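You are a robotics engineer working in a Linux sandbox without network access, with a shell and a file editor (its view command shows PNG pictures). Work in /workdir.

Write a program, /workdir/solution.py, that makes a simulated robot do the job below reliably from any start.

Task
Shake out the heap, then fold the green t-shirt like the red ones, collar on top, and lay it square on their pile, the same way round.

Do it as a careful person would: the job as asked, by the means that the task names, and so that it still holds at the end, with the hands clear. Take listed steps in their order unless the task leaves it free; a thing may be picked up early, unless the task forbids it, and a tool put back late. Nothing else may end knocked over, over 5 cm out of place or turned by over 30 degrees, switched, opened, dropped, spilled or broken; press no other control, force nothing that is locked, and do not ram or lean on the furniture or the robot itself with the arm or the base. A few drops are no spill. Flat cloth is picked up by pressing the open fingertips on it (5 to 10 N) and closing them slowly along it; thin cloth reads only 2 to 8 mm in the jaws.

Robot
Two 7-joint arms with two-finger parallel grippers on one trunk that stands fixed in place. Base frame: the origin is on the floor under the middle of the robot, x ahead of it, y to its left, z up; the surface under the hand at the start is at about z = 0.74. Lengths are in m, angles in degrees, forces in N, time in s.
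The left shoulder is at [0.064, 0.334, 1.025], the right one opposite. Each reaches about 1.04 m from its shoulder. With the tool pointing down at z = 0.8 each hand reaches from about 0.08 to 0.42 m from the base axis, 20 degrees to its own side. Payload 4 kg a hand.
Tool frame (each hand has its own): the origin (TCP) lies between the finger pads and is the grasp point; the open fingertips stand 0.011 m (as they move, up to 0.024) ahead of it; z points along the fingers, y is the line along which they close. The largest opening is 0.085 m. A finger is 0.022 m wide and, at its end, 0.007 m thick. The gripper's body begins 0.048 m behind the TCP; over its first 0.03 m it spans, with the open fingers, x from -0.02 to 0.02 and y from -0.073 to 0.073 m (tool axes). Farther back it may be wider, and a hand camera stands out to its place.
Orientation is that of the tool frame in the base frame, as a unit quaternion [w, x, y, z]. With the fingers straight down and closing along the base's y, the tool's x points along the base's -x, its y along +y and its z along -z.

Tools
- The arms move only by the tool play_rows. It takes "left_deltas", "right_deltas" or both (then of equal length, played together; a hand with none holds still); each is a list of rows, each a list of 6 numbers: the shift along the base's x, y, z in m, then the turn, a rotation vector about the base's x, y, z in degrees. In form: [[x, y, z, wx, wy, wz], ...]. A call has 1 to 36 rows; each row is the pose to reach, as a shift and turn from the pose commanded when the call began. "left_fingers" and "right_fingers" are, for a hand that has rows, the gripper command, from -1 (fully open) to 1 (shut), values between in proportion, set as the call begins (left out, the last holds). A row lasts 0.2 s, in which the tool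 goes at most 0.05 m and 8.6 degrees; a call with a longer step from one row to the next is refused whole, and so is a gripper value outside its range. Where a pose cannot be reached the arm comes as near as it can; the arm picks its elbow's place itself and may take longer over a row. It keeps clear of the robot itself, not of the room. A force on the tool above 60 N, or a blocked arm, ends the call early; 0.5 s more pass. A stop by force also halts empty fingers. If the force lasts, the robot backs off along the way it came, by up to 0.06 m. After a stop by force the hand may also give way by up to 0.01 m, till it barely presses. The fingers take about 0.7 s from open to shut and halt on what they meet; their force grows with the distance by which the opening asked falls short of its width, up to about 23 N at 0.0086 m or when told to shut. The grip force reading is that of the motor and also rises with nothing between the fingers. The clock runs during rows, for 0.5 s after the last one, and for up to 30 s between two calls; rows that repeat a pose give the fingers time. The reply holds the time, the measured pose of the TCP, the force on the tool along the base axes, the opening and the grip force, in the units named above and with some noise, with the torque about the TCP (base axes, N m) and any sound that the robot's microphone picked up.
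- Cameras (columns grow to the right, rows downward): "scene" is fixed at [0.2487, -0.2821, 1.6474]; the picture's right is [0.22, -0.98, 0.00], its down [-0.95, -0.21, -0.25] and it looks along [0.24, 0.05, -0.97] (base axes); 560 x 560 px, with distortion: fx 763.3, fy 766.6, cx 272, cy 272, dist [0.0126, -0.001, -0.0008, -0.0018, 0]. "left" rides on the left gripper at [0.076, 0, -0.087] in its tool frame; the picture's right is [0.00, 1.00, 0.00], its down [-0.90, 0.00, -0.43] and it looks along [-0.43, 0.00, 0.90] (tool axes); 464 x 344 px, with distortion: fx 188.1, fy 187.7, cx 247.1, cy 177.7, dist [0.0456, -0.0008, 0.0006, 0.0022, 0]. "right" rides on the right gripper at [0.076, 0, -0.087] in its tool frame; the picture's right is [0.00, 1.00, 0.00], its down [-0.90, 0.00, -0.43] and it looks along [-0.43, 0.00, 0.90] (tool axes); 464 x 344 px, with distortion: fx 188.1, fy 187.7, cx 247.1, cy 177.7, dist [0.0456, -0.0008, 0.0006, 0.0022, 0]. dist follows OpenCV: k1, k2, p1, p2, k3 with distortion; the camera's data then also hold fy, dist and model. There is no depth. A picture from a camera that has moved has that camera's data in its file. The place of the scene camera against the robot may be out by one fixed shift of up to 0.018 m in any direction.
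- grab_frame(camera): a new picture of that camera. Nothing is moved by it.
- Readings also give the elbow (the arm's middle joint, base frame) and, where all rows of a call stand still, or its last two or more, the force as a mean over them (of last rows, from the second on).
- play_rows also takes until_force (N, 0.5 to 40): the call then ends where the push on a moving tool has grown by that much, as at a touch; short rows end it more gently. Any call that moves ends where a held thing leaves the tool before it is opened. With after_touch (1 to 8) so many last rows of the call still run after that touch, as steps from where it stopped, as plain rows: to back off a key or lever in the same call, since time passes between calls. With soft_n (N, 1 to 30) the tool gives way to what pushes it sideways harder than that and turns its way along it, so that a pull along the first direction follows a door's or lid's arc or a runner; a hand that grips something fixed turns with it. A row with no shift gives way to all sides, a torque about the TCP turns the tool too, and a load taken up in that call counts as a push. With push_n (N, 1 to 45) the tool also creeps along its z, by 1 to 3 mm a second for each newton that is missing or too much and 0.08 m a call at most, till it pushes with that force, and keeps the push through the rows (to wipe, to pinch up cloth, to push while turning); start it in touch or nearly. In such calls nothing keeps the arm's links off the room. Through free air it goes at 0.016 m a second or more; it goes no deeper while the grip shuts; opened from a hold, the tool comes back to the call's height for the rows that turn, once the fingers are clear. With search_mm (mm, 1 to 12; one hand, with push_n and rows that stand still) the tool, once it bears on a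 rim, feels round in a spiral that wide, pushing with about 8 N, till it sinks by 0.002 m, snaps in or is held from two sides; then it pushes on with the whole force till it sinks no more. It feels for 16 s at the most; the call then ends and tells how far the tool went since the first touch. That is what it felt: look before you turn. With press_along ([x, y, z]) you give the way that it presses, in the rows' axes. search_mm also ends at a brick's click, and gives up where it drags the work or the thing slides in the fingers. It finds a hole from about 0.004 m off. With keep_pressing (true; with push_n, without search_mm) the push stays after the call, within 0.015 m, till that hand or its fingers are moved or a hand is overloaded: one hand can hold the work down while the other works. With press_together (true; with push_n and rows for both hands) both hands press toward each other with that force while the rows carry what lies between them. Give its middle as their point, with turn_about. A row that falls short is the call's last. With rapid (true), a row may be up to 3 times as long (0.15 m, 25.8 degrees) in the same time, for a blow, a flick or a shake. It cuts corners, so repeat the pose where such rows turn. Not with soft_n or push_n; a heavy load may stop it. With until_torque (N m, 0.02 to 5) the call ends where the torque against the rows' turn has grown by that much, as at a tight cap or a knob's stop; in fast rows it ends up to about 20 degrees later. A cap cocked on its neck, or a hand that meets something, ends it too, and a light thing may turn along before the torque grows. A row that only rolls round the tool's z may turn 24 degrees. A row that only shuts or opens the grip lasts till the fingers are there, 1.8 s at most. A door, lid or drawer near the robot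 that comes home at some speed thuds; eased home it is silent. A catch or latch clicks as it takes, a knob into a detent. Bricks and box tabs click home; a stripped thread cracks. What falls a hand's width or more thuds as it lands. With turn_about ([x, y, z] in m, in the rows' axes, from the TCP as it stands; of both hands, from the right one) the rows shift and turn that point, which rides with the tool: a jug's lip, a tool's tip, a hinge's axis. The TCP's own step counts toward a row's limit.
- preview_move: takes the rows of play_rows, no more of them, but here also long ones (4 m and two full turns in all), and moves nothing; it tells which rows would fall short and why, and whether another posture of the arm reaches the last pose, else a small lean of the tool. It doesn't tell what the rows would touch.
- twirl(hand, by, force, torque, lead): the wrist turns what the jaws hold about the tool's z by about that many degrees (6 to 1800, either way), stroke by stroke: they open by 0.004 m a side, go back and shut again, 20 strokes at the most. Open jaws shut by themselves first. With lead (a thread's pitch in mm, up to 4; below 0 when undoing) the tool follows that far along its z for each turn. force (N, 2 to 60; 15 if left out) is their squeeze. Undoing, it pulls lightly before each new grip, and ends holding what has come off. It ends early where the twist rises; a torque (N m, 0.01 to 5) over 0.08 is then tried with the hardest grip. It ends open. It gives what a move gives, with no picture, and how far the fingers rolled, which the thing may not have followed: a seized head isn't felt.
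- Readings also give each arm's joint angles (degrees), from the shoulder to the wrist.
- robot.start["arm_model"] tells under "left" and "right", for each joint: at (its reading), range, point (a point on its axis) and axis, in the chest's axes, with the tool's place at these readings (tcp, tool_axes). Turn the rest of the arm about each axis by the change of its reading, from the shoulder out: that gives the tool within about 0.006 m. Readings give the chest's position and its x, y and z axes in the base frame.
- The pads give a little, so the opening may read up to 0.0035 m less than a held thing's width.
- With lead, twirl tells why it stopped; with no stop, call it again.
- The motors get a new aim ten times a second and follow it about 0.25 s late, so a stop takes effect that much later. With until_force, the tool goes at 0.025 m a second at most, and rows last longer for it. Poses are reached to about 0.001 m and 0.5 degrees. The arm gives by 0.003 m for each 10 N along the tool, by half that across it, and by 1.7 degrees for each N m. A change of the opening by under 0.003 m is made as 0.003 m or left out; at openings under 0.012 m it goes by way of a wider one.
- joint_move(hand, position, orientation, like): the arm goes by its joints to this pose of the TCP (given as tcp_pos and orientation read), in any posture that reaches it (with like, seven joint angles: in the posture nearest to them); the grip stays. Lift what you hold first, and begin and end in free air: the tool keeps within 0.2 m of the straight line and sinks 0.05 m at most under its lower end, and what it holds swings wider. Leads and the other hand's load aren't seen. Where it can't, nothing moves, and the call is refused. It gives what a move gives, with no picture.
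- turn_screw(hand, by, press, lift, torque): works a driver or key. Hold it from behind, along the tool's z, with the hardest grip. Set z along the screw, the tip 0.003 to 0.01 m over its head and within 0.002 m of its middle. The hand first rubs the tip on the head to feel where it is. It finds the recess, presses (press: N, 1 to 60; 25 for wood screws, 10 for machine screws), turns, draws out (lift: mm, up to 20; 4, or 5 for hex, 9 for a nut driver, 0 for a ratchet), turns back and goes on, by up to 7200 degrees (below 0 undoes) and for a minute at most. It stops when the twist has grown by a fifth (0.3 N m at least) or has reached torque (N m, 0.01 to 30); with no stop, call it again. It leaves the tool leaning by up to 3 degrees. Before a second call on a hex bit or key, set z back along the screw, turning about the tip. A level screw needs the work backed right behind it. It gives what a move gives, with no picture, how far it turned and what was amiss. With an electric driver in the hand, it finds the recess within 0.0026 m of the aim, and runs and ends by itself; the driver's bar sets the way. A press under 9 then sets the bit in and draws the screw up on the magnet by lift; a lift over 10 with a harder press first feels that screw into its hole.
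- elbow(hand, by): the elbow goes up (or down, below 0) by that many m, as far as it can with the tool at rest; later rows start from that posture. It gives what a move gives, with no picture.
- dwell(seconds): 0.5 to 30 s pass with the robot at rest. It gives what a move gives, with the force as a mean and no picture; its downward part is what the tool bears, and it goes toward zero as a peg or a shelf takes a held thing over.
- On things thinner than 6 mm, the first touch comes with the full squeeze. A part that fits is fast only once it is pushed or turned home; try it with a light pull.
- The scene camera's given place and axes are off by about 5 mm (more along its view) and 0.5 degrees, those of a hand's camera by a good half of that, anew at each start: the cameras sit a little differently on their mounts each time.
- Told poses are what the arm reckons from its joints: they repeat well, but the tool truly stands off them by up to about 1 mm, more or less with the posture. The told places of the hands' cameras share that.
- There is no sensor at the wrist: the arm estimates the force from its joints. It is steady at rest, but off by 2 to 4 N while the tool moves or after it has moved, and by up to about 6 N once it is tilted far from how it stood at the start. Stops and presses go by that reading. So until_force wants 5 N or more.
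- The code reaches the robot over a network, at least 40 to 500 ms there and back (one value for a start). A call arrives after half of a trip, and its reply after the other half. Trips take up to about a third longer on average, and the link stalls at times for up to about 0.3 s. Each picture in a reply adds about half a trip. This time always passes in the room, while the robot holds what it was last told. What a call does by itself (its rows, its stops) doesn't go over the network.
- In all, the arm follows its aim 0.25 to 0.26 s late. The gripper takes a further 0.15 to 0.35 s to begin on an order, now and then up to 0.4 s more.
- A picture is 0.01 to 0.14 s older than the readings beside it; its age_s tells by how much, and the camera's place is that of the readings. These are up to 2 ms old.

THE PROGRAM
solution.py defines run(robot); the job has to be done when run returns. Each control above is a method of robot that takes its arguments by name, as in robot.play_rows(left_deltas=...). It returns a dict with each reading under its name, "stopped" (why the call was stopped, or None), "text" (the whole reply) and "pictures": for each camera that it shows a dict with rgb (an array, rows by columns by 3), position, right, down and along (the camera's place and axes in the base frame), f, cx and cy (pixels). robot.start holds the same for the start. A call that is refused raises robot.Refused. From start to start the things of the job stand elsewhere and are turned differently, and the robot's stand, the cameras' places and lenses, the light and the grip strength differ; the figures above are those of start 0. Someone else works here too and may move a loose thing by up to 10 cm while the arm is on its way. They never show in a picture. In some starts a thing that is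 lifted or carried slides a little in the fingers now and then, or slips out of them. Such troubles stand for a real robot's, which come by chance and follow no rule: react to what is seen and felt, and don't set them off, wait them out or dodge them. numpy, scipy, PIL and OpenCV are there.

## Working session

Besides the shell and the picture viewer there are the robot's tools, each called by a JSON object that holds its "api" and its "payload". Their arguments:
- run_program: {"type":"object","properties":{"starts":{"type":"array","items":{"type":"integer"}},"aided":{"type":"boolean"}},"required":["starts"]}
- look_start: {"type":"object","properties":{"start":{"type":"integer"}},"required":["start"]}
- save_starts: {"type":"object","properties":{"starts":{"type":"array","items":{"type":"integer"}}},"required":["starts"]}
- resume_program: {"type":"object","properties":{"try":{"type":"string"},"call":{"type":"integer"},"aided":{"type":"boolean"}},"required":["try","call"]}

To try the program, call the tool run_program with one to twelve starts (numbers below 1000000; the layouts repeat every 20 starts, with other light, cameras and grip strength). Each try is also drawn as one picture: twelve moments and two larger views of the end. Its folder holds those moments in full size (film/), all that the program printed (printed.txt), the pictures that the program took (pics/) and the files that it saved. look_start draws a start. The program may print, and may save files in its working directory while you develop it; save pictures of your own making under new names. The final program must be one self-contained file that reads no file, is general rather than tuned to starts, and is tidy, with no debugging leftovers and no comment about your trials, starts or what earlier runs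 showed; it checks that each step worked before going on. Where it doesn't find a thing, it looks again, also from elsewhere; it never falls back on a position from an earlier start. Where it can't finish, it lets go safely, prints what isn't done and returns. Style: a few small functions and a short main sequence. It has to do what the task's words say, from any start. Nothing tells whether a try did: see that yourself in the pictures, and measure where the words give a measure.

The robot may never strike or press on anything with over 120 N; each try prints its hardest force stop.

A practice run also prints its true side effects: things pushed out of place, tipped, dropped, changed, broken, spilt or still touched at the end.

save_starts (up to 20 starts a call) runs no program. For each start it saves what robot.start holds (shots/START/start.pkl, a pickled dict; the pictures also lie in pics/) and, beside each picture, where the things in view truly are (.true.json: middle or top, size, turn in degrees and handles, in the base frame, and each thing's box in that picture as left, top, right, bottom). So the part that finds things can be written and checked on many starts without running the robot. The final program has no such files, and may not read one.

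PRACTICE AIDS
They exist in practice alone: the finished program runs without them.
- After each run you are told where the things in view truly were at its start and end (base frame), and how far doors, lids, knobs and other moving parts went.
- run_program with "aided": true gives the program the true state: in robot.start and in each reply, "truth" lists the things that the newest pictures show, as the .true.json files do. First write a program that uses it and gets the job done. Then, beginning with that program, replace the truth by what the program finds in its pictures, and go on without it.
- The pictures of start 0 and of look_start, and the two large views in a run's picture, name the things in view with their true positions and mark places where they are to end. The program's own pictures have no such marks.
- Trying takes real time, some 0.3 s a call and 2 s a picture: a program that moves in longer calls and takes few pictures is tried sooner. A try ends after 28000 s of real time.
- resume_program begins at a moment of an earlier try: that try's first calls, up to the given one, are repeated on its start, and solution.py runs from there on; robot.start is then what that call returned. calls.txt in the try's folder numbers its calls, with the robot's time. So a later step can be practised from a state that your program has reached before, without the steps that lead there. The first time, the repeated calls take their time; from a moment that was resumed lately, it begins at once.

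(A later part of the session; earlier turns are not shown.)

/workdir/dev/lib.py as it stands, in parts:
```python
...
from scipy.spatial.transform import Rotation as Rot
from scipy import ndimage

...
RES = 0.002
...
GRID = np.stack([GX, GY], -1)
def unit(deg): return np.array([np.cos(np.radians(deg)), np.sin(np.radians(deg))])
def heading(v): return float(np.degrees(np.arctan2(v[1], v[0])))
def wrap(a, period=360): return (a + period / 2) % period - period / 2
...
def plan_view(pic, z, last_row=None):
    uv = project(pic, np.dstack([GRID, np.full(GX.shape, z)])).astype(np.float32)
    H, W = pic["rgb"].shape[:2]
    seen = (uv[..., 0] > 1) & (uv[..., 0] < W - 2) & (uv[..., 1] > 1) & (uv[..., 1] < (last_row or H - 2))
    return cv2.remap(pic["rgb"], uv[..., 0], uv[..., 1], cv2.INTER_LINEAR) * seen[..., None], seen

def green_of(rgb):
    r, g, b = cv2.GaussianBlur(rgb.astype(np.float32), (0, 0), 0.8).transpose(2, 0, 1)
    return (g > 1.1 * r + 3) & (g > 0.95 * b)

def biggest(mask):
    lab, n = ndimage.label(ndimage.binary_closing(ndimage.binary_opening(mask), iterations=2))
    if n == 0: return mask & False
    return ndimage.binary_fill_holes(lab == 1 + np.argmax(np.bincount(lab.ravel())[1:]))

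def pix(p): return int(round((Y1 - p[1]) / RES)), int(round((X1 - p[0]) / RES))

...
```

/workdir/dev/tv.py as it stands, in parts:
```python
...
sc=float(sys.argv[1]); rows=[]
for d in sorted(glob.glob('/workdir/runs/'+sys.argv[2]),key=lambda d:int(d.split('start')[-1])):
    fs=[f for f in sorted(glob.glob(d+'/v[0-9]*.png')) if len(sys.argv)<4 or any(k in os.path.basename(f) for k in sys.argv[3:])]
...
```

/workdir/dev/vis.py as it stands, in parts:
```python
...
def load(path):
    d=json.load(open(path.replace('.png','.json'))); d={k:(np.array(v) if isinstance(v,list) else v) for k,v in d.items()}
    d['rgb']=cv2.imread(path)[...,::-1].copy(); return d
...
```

View /tmp/a.png

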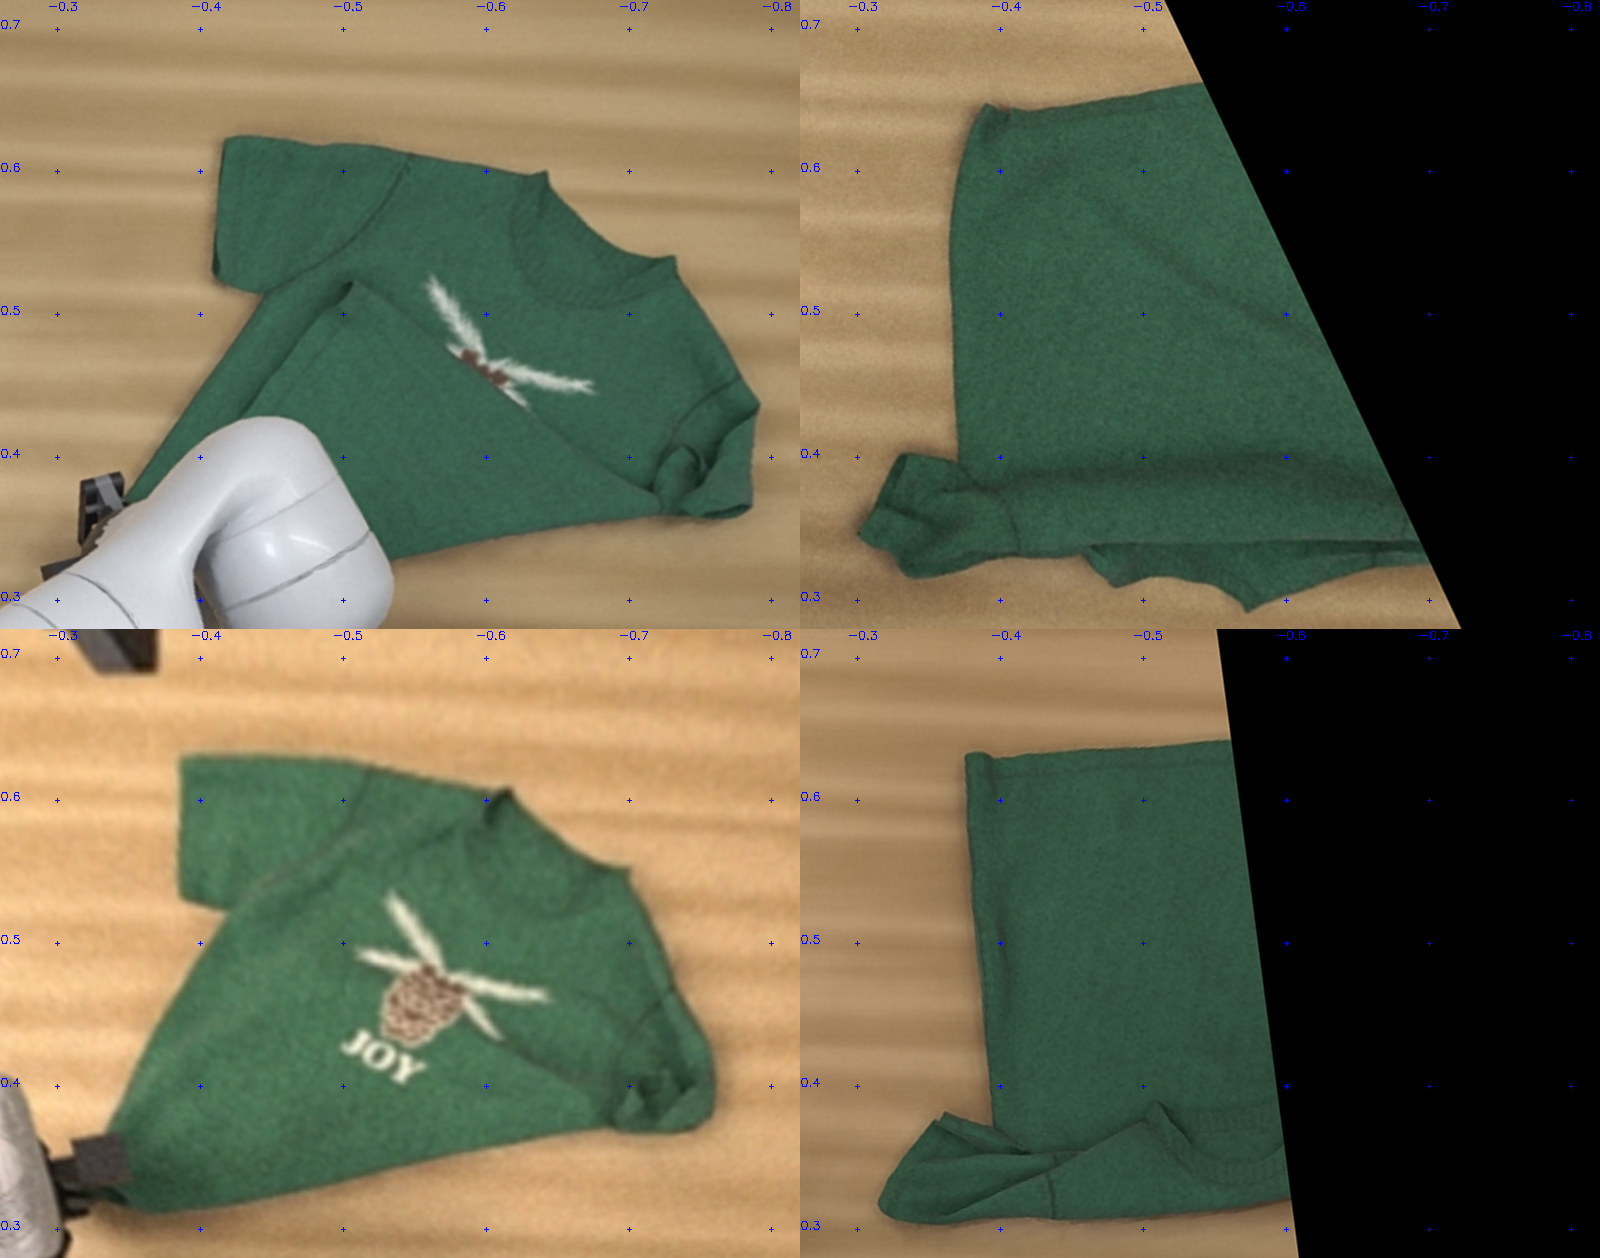

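```bash
cd /workdir/dev; cat > fit.py <<'EOF'
HALF = [(0, 0.015), (0.03, 0.011), (0.054, 0), (0.062, 0.012), (0.139, 0.043), (0.254, 0.106),
        (0.207, 0.192), (0.158, 0.178), (0.155, 0.418), (0, 0.418)]

def rot(deg):
    c, s = unit(deg)
    return np.array([[c, -s], [s, c]])

def outline_of(half, step=0.01):
    """Points (down the shirt, across it) and outward normals of a mirrored outline."""
    ring = np.array([(d, a) for a, d in half] + [(d, -a) for a, d in half[-2::-1]])
    run = np.r_[0, np.cumsum(np.linalg.norm(np.diff(ring, axis=0), axis=1))]
    s = np.linspace(0, run[-1], int(run[-1] / step), endpoint=False)
    along = lambda t: np.c_[[np.interp(t % run[-1], run, ring[:, k]) for k in (0, 1)]].T
    t = along(s + 0.005) - along(s - 0.005)
    return along(s), np.c_[-t[:, 1], t[:, 0]] / np.linalg.norm(t, axis=1)[:, None]

SHAPE, SHAPE_N = outline_of(HALF)

def edge_of(mask):
    """Border points of a mask on the table, with outward normals."""
    c = max(cv2.findContours(mask.astype(np.uint8), cv2.RETR_EXTERNAL, cv2.CHAIN_APPROX_NONE)[0], key=len)[:, 0]
    p = ndimage.gaussian_filter1d(GRID[c[:, 1], c[:, 0]], 1.5, axis=0, mode="wrap")
    t = np.roll(p, -3, 0) - np.roll(p, 3, 0)
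    n = np.c_[t[:, 1], -t[:, 0]] / (np.linalg.norm(t, axis=1)[:, None] + 1e-9)
    return p + n * RES / 2, n

class Fit:
    """The flat shirt's outline laid on a mask: collar at origin, hem toward heading."""
    def __init__(s, origin, head, tree):
        s.origin, s.head = np.array(origin, float), head
        for reach in (0.025, 0.02, 0.015, 0.012, 0.01, 0.01):
            p, n = s.place(SHAPE), SHAPE_N @ rot(s.head).T
            d, i = tree.query(np.c_[p, 0.02 * n])
            w = np.exp(-(d / reach) ** 2)
            arm = p - s.place([0.2, 0])
            J = np.c_[n, arm[:, 0] * n[:, 1] - arm[:, 1] * n[:, 0]]
            e = ((tree.data[i, :2] - p) * n).sum(1)
            x = np.linalg.solve(J.T @ (J * w[:, None]) + np.diag([0.1, 0.1, 0.003]), J.T @ (w * e))
            mid = s.place([0.2, 0]) + x[:2]
            s.head += np.degrees(x[2]); s.origin = mid - 0.2 * unit(s.head)
        d, _ = tree.query(np.c_[s.place(SHAPE), 0.02 * SHAPE_N @ rot(s.head).T])
        s.match = np.exp(-(d / 0.016) ** 2)
    def place(s, q): return s.origin + np.asarray(q) @ rot(s.head).T
    def local(s, p): return (np.asarray(p) - s.origin) @ rot(s.head)
    def near(s, q, r=0.05): return float(s.match[np.linalg.norm(SHAPE - q, axis=1) < r].mean())

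def fit_shirt(mask):
    p, n = edge_of(mask)
    tree = cKDTree(np.c_[p, 0.02 * n])
    na, ns = np.arctan2(n[::3, 1], n[::3, 0]), np.arctan2(SHAPE_N[:, 1], SHAPE_N[:, 0])
    corner = p.mean(0) - 0.5; votes = []
    for head in range(0, 360, 5):
        i, j = np.nonzero(np.cos(na[:, None] - ns - np.radians(head)) > 0.95)
        o = p[::3][i] - SHAPE[j] @ rot(head).T
        h = ndimage.gaussian_filter(np.histogram2d(*(o - corner).T, 125, [[0, 1], [0, 1]])[0], 1)
        k = np.unravel_index(h.argmax(), h.shape)
        votes.append((h.max(), head, corner + (np.array(k) + 0.5) / 125))
    fits = [Fit(o, head, tree) for _, head, o in sorted(votes, key=lambda v: -v[0])[:24]]
    body = GRID[mask][::20]
    for f in fits:
        f.outside = 1 - np.mean([cv2.pointPolygonTest(SHAPE.astype(np.float32), tuple(q), False) > 0 for q in f.local(body)])
        f.score = f.match.mean() - 0.5 * f.outside
    return max(fits, key=lambda f: f.score)
EOF
sed -i 's/^from scipy import ndimage/from scipy import ndimage\nfrom scipy.spatial import cKDTree/' lib.py
cat > tfit.py <<'EOF'
import sys,glob,os,builtins
os.chdir('/tmp')
exec(open('/workdir/dev/lib.py').read()); exec(open('/workdir/dev/fit.py').read())
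ims=[]
for f in sum([sorted(glob.glob('/workdir/runs/'+g)) for g in sys.argv[1:]],[]):
    im=cv2.imread(f); m=biggest(green_of(im[...,::-1]))
    if m.sum()<200: continue
    t=time.time(); F=fit_shirt(m); t=time.time()-t
    for q,w in zip(F.place(SHAPE),F.match): cv2.circle(im,pix(q),1,(0,int(255*w),int(255*(1-w))),-1)
    im=im[90:450,260:620].copy()
    cv2.putText(im,f.split('runs/')[1].replace('start','')[:-4],(3,14),0,0.45,(255,255,255),1)
    cv2.putText(im,'m%.2f o%.2f a%.3f t%.1f'%(F.match.mean(),F.outside,m.sum()*RES**2,t),(3,30),0,0.5,(255,0,0),1); ims.append(im)
while len(ims)%5: ims.append(ims[0]*0)
cv2.imwrite('/tmp/a.png',np.vstack([np.hstack(ims[i:i+5]) for i in range(0,len(ims),5)]))
EOF
python3 tfit.py '00[56]*/v*diag.png' '006_start[0]/v05*' '006_start14/v12*' '006_start2/v11*' '006_start5/v07*' '006_start7/v05*' '006_start13/v05*'
```

```text
(no output)
```

View /tmp/a.png

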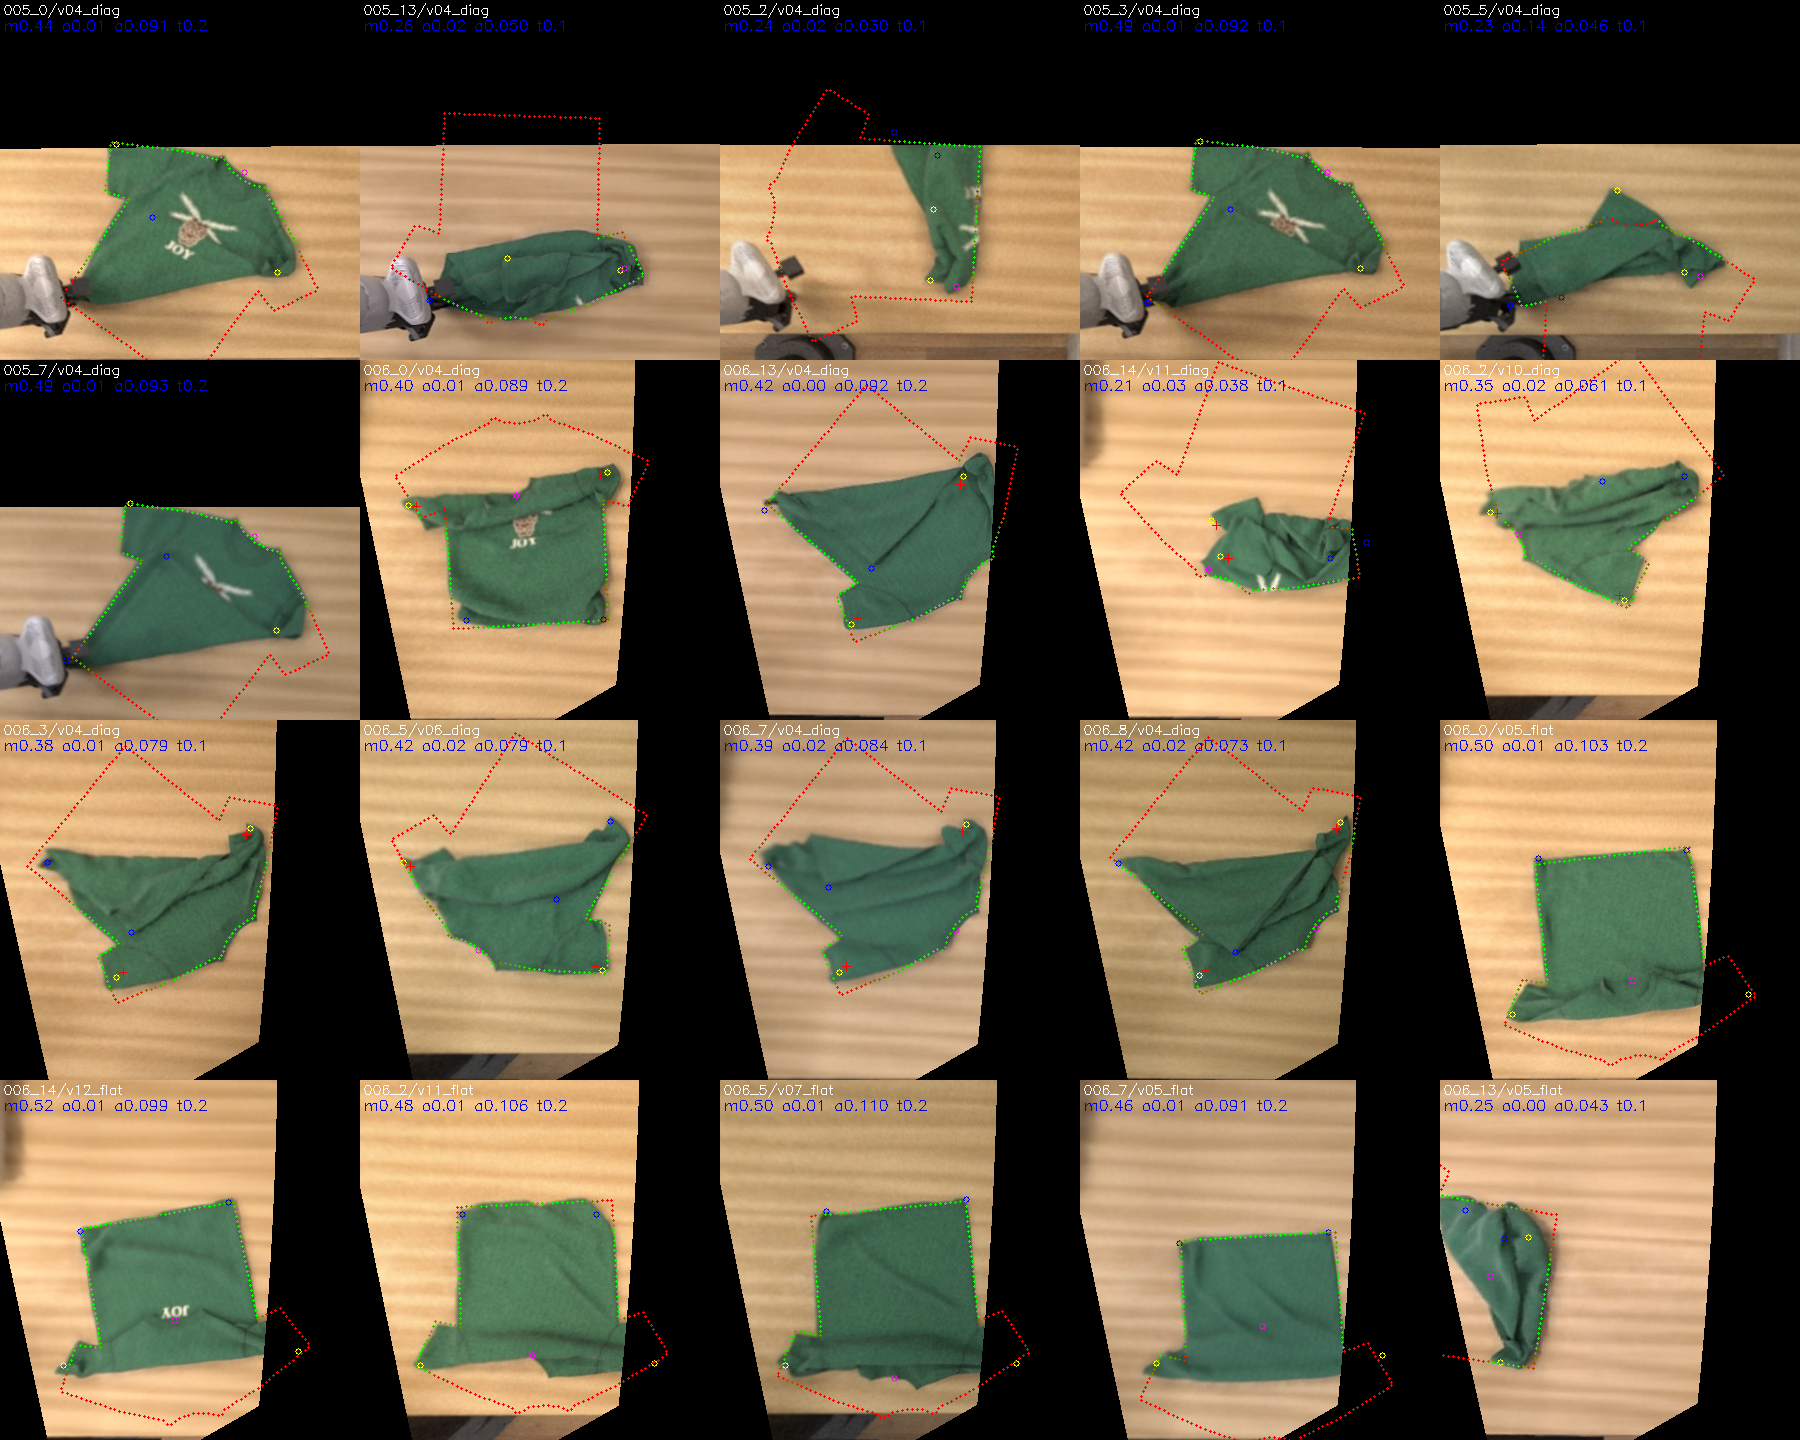

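```bash
cd /workdir; cat > /tmp/x.py <<'EOF'
import cv2,glob,numpy as np
ims=[]
for s in (14,2,5,13):
    for f in sorted(glob.glob(f'/workdir/runs/006_start{s}/v*strip.png'))[1::2]:
        m=cv2.resize(cv2.imread(f)[210:390,350:570],None,fx=1.7,fy=1.7,interpolation=cv2.INTER_CUBIC); cv2.putText(m,f[-22:],(3,14),0,0.45,(255,255,255),1); ims.append(m)
while len(ims)%4: ims.append(ims[0]*0)
cv2.imwrite('/tmp/a.png',np.vstack([np.hstack(ims[i:i+4]) for i in range(0,len(ims),4)]))
EOF
python3 /tmp/x.py; grep -E "shut|hung" runs/006_start14/log.txt | cut -d'|' -f1,3 | head -12
```

```text
shut t=8.1 real=50 | r [ 0.508 -0.377  0.826] gap 0.0040 F [-1.1, 1.0, -0.2]
hung t=10.8 real=91 | r [ 0.47  -0.3    1.201] gap 0.0040 F [-0.5, -1.8, -4.9]
E1 shut t=34.1 real=273 | r [ 0.474 -0.508  0.768] gap 0.0053 F [-1.8, -1.0, 5.7]
hung t=37.3 real=309 | r [ 0.47  -0.299  1.196] gap 0.0048 F [-1.2, -0.1, -2.7]
E1 shut t=61.6 real=530 | r [ 0.481 -0.472  0.772] gap 0.0060 F [0.2, -0.8, 5.8]
hung t=65.0 real=586 | r [ 0.469 -0.299  1.197] gap 0.0053 F [-0.9, -1.4, -2.2]
E1 shut t=86.8 real=806 | r [ 0.514 -0.462  0.768] gap 0.0053 F [-3.0, 2.0, 7.0]
hung t=90.1 real=847 | r [ 0.469 -0.299  1.197] gap 0.0048 F [-2.4, -1.8, -1.7]
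E1 shut t=119.1 real=1055 | r [ 0.57  -0.455  0.767] gap 0.0076 F [-0.3, 1.4, 7.3]
hung t=122.2 real=1081 | r [ 0.468 -0.298  1.195] gap 0.0040 F [-1.4, -0.7, -3.3]
E1 shut t=148.4 real=1248 | r [ 0.538 -0.456  0.766] gap 0.0000 F [-0.7, 0.8, 7.0]
E2 shut t=157.3 real=1307 | r [ 0.538 -0.464  0.766] gap 0.0000 F [2.0, -11.1, 2.7]
```

View /tmp/a.png

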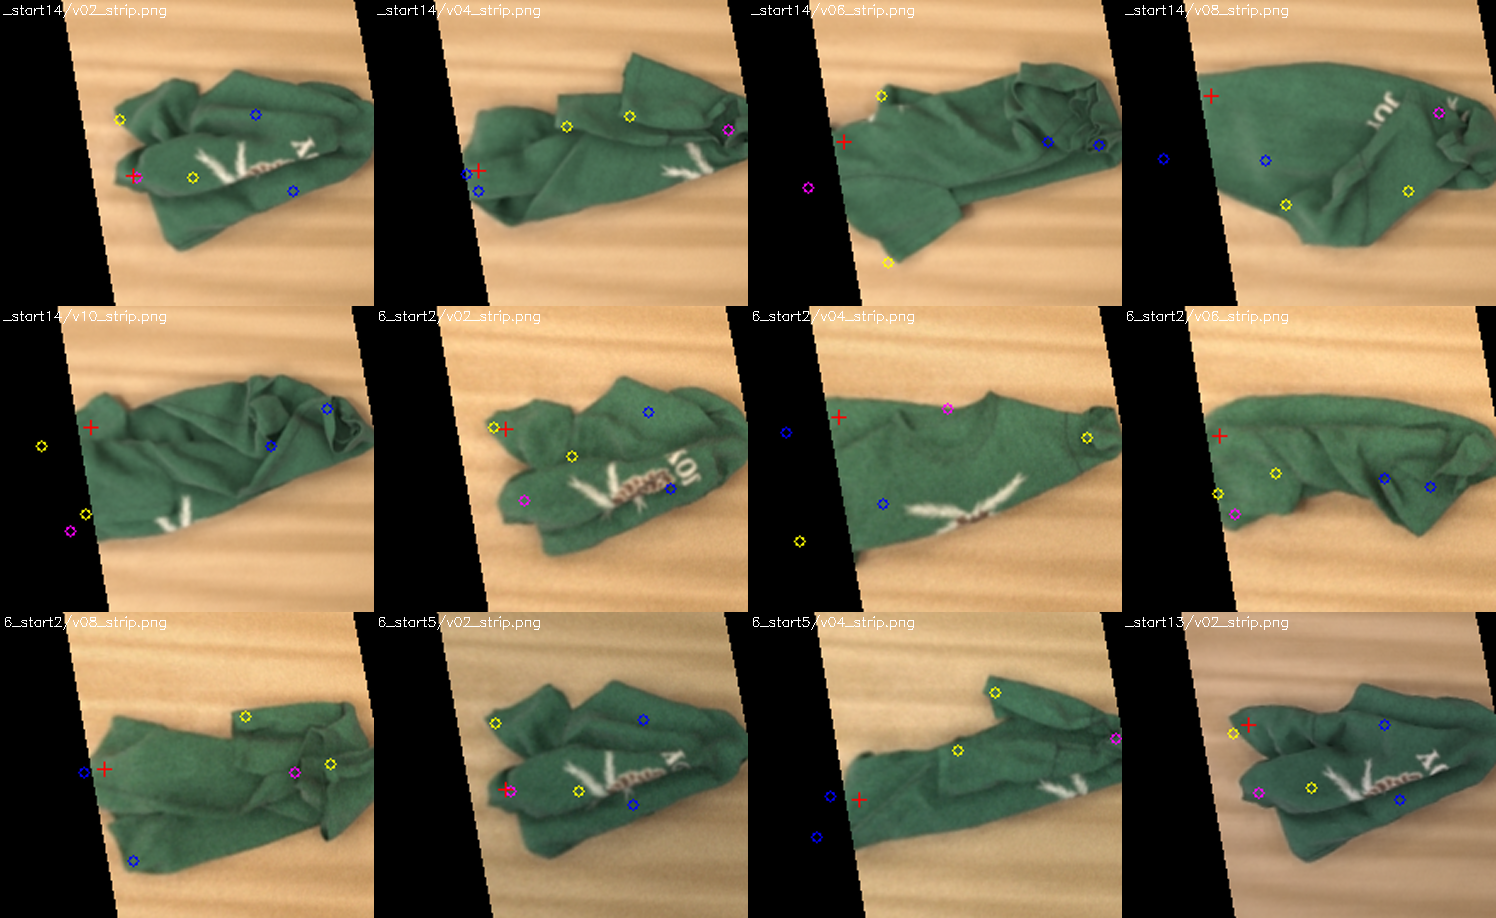

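```bash
cd /workdir/dev; cat > tpile.py <<'EOF'
import sys,glob,os,builtins,json
os.chdir('/tmp')
exec(open('/workdir/dev/lib.py').read()); exec(open('/workdir/dev/fit.py').read())
print=builtins.print
def red_of(rgb):
    r, g, b = cv2.GaussianBlur(rgb.astype(np.float32), (0, 0), 0.8).transpose(2, 0, 1)
    return (r > 1.6 * g + 3) & (b > 0.85 * g)
ims=[]
for i in range(20):
    s=pickle.load(open(f'/workdir/shots/{i}/start.pkl','rb')); pic=s['pictures']['left']
    T=[t for t in json.load(open(f'/workdir/shots/{i}/pics/000_left.true.json'))['things'] if 'red t' in t['name']]
    rgb,seen=plan_view(pic,0.778); m=biggest(red_of(rgb))
    P=GRID[m]; (cx,cy),(w,h),a=cv2.minAreaRect((P*1000).astype(np.float32))
    if w<h: w,h,a=h,w,a+90
    a=wrap(a,180); t=T[0]
    c=rgb[ndimage.binary_erosion(m,iterations=5)]; col=np.median(c,0)
    print(i,'dc',np.round(np.array([cx,cy])-np.array(t['centre'][:2])*1000),'da',round(a-t['yaw']-90,1),round(w),round(h),'low',np.round((np.array(T[-1]['centre'][:2])-t['centre'][:2])@rot(t['yaw']+90)*1000),T[-1]['yaw']-t['yaw'],col,np.median(rgb[250:300,520:560].reshape(-1,3),0))
    im=rgb[...,::-1].copy(); cv2.drawContours(im,cv2.findContours(m.astype(np.uint8),cv2.RETR_EXTERNAL,1)[0],-1,(255,255,0),1)
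    for t in T[:1]:
        q=np.array([[1,1],[1,-1],[-1,-1],[-1,1]])*[.1145,.0945]@rot(t['yaw']+90).T+t['centre'][:2]
        cv2.polylines(im,[np.array([pix(p) for p in q])],True,(0,255,0),1)
    ims.append(im[80:450,40:380])
cv2.imwrite('/tmp/a.png',np.vstack([np.hstack(ims[i:i+5]) for i in range(0,10,5)]))
EOF
python3 tpile.py
```

```text
0 dc [-4. -1.] da 0.1 212 178 low [13.  7.] -3.0 [177.  76.  83.] [0. 0. 0.]
1 dc [-7. -6.] da 1.5 206 173 low [11.  7.] -3.0 [157.  65.  71.] [0. 0. 0.]
2 dc [-4.  1.] da 0.0 210 176 low [10.  2.] -3.0 [150.  58.  60.] [0. 0. 0.]
3 dc [-3.  0.] da -0.1 210 181 low [10. -2.] -2.0 [157.  64.  69.] [0. 0. 0.]
4 dc [-7. -1.] da 0.2 209 177 low [7. 1.] -2.0 [146.  58.  62.] [0. 0. 0.]
5 dc [-9. -5.] da 0.3 215 179 low [13.  9.] -3.0 [159.  72.  79.] [0. 0. 0.]
6 dc [-7. -2.] da -0.6 211 176 low [9. 2.] -3.0 [166.  72.  79.] [0. 0. 0.]
7 dc [-10.  -3.] da 0.3 206 175 low [0. 0.] 0.0 [165.  72.  85.] [0. 0. 0.]
8 dc [-10.  -5.] da 1.5 210 178 low [10. -1.] -2.0 [133.  57.  61.] [0. 0. 0.]
9 dc [49.  3.] da 64.1 213 137 low [10.  2.] -3.0 [149.  58.  62.] [0. 0. 0.]
10 dc [-8.  0.] da -0.5 213 178 low [10. -1.] -3.0 [186.  82.  93.] [0. 0. 0.]
11 dc [ 3. -0.] da -1.3 208 178 low [10.  5.] -3.0 [131.  50.  54.] [0. 0. 0.]
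12 dc [-14.  -2.] da -1.0 208 172 low [10.  4.] -3.0 [171.  78.  91.] [0. 0. 0.]
13 dc [-11.   1.] da 0.8 214 181 low [12. 10.] -3.0 [153.  64.  75.] [0. 0. 0.]
14 dc [-8. -1.] da 0.3 210 177 low [10. -1.] -3.0 [165.  67.  73.] [0. 0. 0.]
15 dc [-3.  4.] da -0.5 213 178 low [10. -2.] -3.0 [156.  67.  77.] [0. 0. 0.]
16 dc [-4.  1.] da -0.1 209 176 low [11.  7.] -3.0 [148.  57.  63.] [0. 0. 0.]
17 dc [-4.  6.] da -0.1 216 181 low [10. -2.] -2.0 [160.  68.  79.] [0. 0. 0.]
18 dc [-7. -5.] da 0.3 208 176 low [8. 1.] -2.0 [167.  68.  75.] [0. 0. 0.]
19 dc [-1.  1.] da 0.2 212 179 low [13.  6.] -2.0 [168.  69.  76.] [0. 0. 0.]
```

View /tmp/a.png

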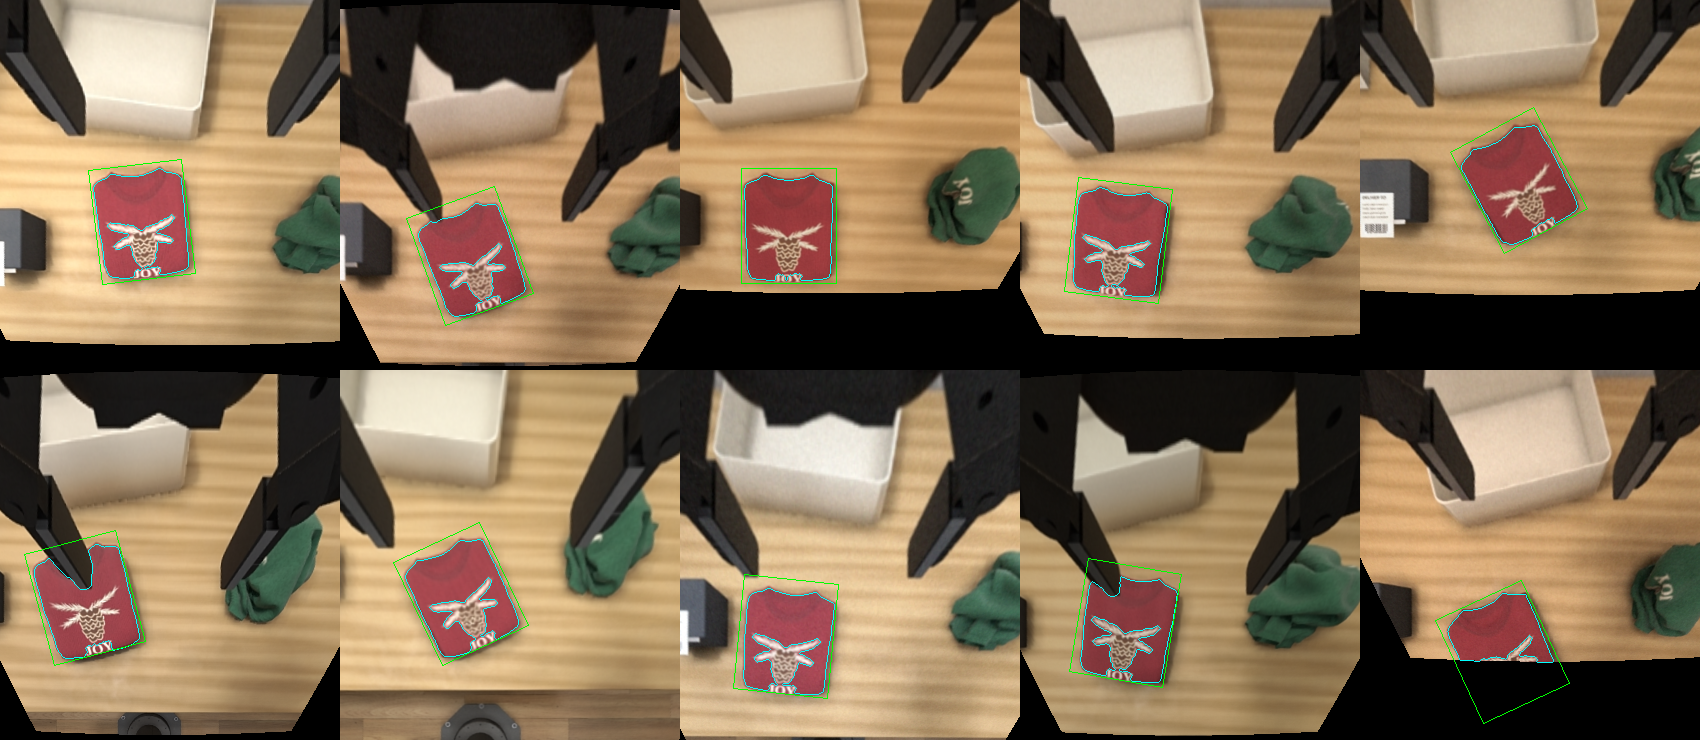

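```bash
cd /workdir; ls; ls dev runs; cat dev/lib.py
```

```text
dev
pics
runs
shots
solution.py
start0
dev:
e1.py
e2.py
e3.py
e4.py
fake.py
fit.py
kin.py
lib.py
mid.py
mont.py
tfit.py
tpile.py
tv.py
vis.py

runs:
002_start1
003_start0
004_start0
004_start3
004_start8
005_start0
005_start13
005_start2
005_start3
005_start5
005_start7
006_start0
006_start13
006_start14
006_start2
006_start3
006_start5
006_start7
006_start8
import numpy as np, cv2, time, pickle
LOG = []
def print(*a):
    LOG.append(' '.join(map(str, a))); open('log.txt', 'w').write('\n'.join(LOG) + '\n')
from scipy.spatial.transform import Rotation as Rot
from scipy import ndimage
from scipy.spatial import cKDTree

TABLE = 0.74
HANDS = ("left", "right")
DOWN = Rot.from_quat([0, 1, 0, 0])
SHOULDER = {"left": np.array([0.064, 0.334, 1.025]), "right": np.array([0.064, -0.334, 1.025])}
UPPER, FORE, HAND = 0.421, 0.314, 0.31
RES = 0.002
X0, X1, Y0, Y1 = 0.1, 1.1, -1.2, 0.35
GX, GY = np.meshgrid(np.arange(X1, X0, -RES), np.arange(Y1, Y0, -RES), indexing="ij")
GRID = np.stack([GX, GY], -1)

def unit(deg): return np.array([np.cos(np.radians(deg)), np.sin(np.radians(deg))])
def heading(v): return float(np.degrees(np.arctan2(v[1], v[0])))
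def wrap(a, period=360): return (a + period / 2) % period - period / 2
def cmd(gap): return float(np.clip(1 - 2 * gap / 0.085, -1, 1))
def at(xy, h): return np.array([xy[0], xy[1], TABLE + h])

def ori(yaw=0.0, tilt=0.0, toward=0.0):
    a = np.radians(toward)
    return Rot.from_rotvec(np.radians(tilt) * np.array([np.sin(a), -np.cos(a), 0])) * Rot.from_euler("z", yaw, degrees=True) * DOWN

def lean(h, p, toward=None):
    """least lean with which the arm reaches p"""
    d = p - SHOULDER[h]
    toward = heading(d) if toward is None else toward
    t = np.radians(np.arange(0, 91))
    axis = np.c_[np.outer(np.sin(t), unit(toward)), -np.cos(t)]
    w = d - HAND * axis
    r = np.linalg.norm(w, axis=1)
    bend = np.arccos(np.clip((r * r + FORE ** 2 - UPPER ** 2) / (2 * r * FORE), -1, 1))
    wrist = np.arctan2(w[:, 2], np.hypot(w[:, 0], w[:, 1])) - bend + np.pi / 2 - t
    cost = np.maximum(r - 0.705, 0) + np.maximum(wrist - np.radians(95), 0)
    return float(np.argmin(cost)), toward

def pose(h, p, yaw, toward=None, extra=0):
    p = np.array(p, float); t, a = lean(h, p, toward)
    return p, ori(yaw, t + extra, a)

def project(pic, P):
    q = (np.asarray(P, float) - pic["position"]) @ np.array([pic["right"], pic["down"], pic["along"]]).T
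    z = np.maximum(q[..., 2], 1e-3); x, y = np.clip(q[..., 0] / z, -3, 3), np.clip(q[..., 1] / z, -3, 3)
    k1, k2, p1, p2, _ = pic["dist"]; r2 = x * x + y * y; g = 1 + k1 * r2 + k2 * r2 * r2
    return np.stack([pic["cx"] + pic["f"] * (x * g + 2 * p1 * x * y + p2 * (r2 + 2 * x * x)),
                     pic["cy"] + pic["fy"] * (y * g + p1 * (r2 + 2 * y * y) + 2 * p2 * x * y)], -1)

def plan_view(pic, z, last_row=None):
    uv = project(pic, np.dstack([GRID, np.full(GX.shape, z)])).astype(np.float32)
    H, W = pic["rgb"].shape[:2]
    seen = (uv[..., 0] > 1) & (uv[..., 0] < W - 2) & (uv[..., 1] > 1) & (uv[..., 1] < (last_row or H - 2))
    return cv2.remap(pic["rgb"], uv[..., 0], uv[..., 1], cv2.INTER_LINEAR) * seen[..., None], seen

def green_of(rgb):
    r, g, b = cv2.GaussianBlur(rgb.astype(np.float32), (0, 0), 0.8).transpose(2, 0, 1)
    return (g > 1.1 * r + 3) & (g > 0.95 * b)

def biggest(mask):
    lab, n = ndimage.label(ndimage.binary_closing(ndimage.binary_opening(mask), iterations=2))
    if n == 0: return mask & False
    return ndimage.binary_fill_holes(lab == 1 + np.argmax(np.bincount(lab.ravel())[1:]))

def pix(p): return int(round((Y1 - p[1]) / RES)), int(round((X1 - p[0]) / RES))

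class Bot:
    def __init__(s, robot):
        s.r = robot; s.last = robot.start; s.t0 = time.time(); s.k = 0; s.truth = robot.start.get("truth")
    def pose(s, h):
        w, x, y, z = s.last[h + "_orientation"]
        return np.array(s.last[h + "_tcp_pos"], float), Rot.from_quat([x, y, z, w])
    def xy(s, h): return s.pose(h)[0][:2]
    def call(s, name, **kw):
        r = getattr(s.r, name)(**kw)
        if "left_tcp_pos" in r: s.last = r
        if r.get("stopped"): print("  stopped:", r["stopped"])
        return r
    def rows(s, h, targets):
        p0, R0 = s.pose(h)
        return [list(map(float, np.r_[np.array(p) - p0, np.degrees((R * R0.inv()).as_rotvec())])) for p, R in targets]
    def move(s, left=None, right=None, step=0.048, turn=8.2, hold=0, **kw):
        ways = {h: w for h, w in (("left", left), ("right", right)) if w is not None}
        ways = {h: (w if isinstance(w, list) else [w]) for h, w in ways.items()}
        cur = {h: s.pose(h) for h in ways}
        path = {h: [] for h in ways}
        for i in range(max(len(w) for w in ways.values())):
            nxt = {}
            for h, w in ways.items():
                p, R = w[min(i, len(w) - 1)]
                nxt[h] = (np.array(p, float), cur[h][1] if R is None else R)
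            n = max(1, *[int(np.ceil(max(np.linalg.norm(nxt[h][0] - cur[h][0]) / step, np.degrees((nxt[h][1] * cur[h][1].inv()).magnitude()) / turn))) for h in ways])
            for h in ways:
                rv = (nxt[h][1] * cur[h][1].inv()).as_rotvec()
                path[h] += [(cur[h][0] + (nxt[h][0] - cur[h][0]) * k / n, Rot.from_rotvec(rv * k / n) * cur[h][1]) for k in range(1, n + 1)]
            cur = nxt
        for h in ways: path[h] += [path[h][-1]] * hold
        n = len(next(iter(path.values())))
        for i in range(0, n, 36):
            r = s.call("play_rows", **{h + "_deltas": s.rows(h, path[h][i:i + 36]) for h in ways}, **kw)
            if r.get("stopped"): break
        for h in ways:
            e = np.linalg.norm(s.pose(h)[0] - cur[h][0]); a = np.degrees((s.pose(h)[1] * cur[h][1].inv()).magnitude())
            if e > 0.008 or a > 3: print("  short", h, round(e, 3), round(a, 1), s.last[h + "_joint angles"])
        return r
    def grip(s, n=4, **f):
        kw = {}
        for h, v in f.items():
            if h in HANDS: kw[h + "_deltas"] = [[0] * 6] * n; kw[h + "_fingers"] = v
            else: kw[h] = v
        return s.call("play_rows", **kw)
    def snap(s, cam):
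        r = s.r.grab_frame(camera=cam)
        s.truth = r.get("truth")
        return r["pictures"][cam]
    def view(s, h, z=0.745, tag=""):
        pic = s.snap(h)
        p, R = s.pose(h)
        row = project(pic, p + R.apply([0.013, 0, 0.026]))[1]
        rgb, seen = plan_view(pic, z, row)
        s.k += 1; s.dbg = rgb[..., ::-1].copy(); s.name = "v%02d_%s.png" % (s.k, tag)
        g = s.green()
        if g:
            for q, col in zip(g["own_corners"] + [g["neck"]], [(255, 0, 0)] * 2 + [(0, 255, 255)] * 2 + [(255, 0, 255)]): cv2.circle(s.dbg, pix(q), 3, col, 1)
            print("   truth", g["own_corners"], g["neck"], g["lies_open"])
        cv2.imwrite(s.name, s.dbg)
        return rgb, seen
    def mark(s, *pts):
        for p in pts: cv2.drawMarker(s.dbg, pix(p), (0, 0, 255), cv2.MARKER_CROSS, 8)
        cv2.imwrite(s.name, s.dbg)
    def say(s, tag):
        l = s.last
        print(tag, "t=%.1f real=%.0f" % (l["time"], time.time() - s.t0), *["| %s %s gap %.4f F %s" % (h[0], np.round(l[h + "_tcp_pos"], 3), l[h + "_finger_gap"], l[h + "_force"]) for h in HANDS])
    def green(s):
        for t in (s.truth or []):
            if t["name"].startswith("green"): return t
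```

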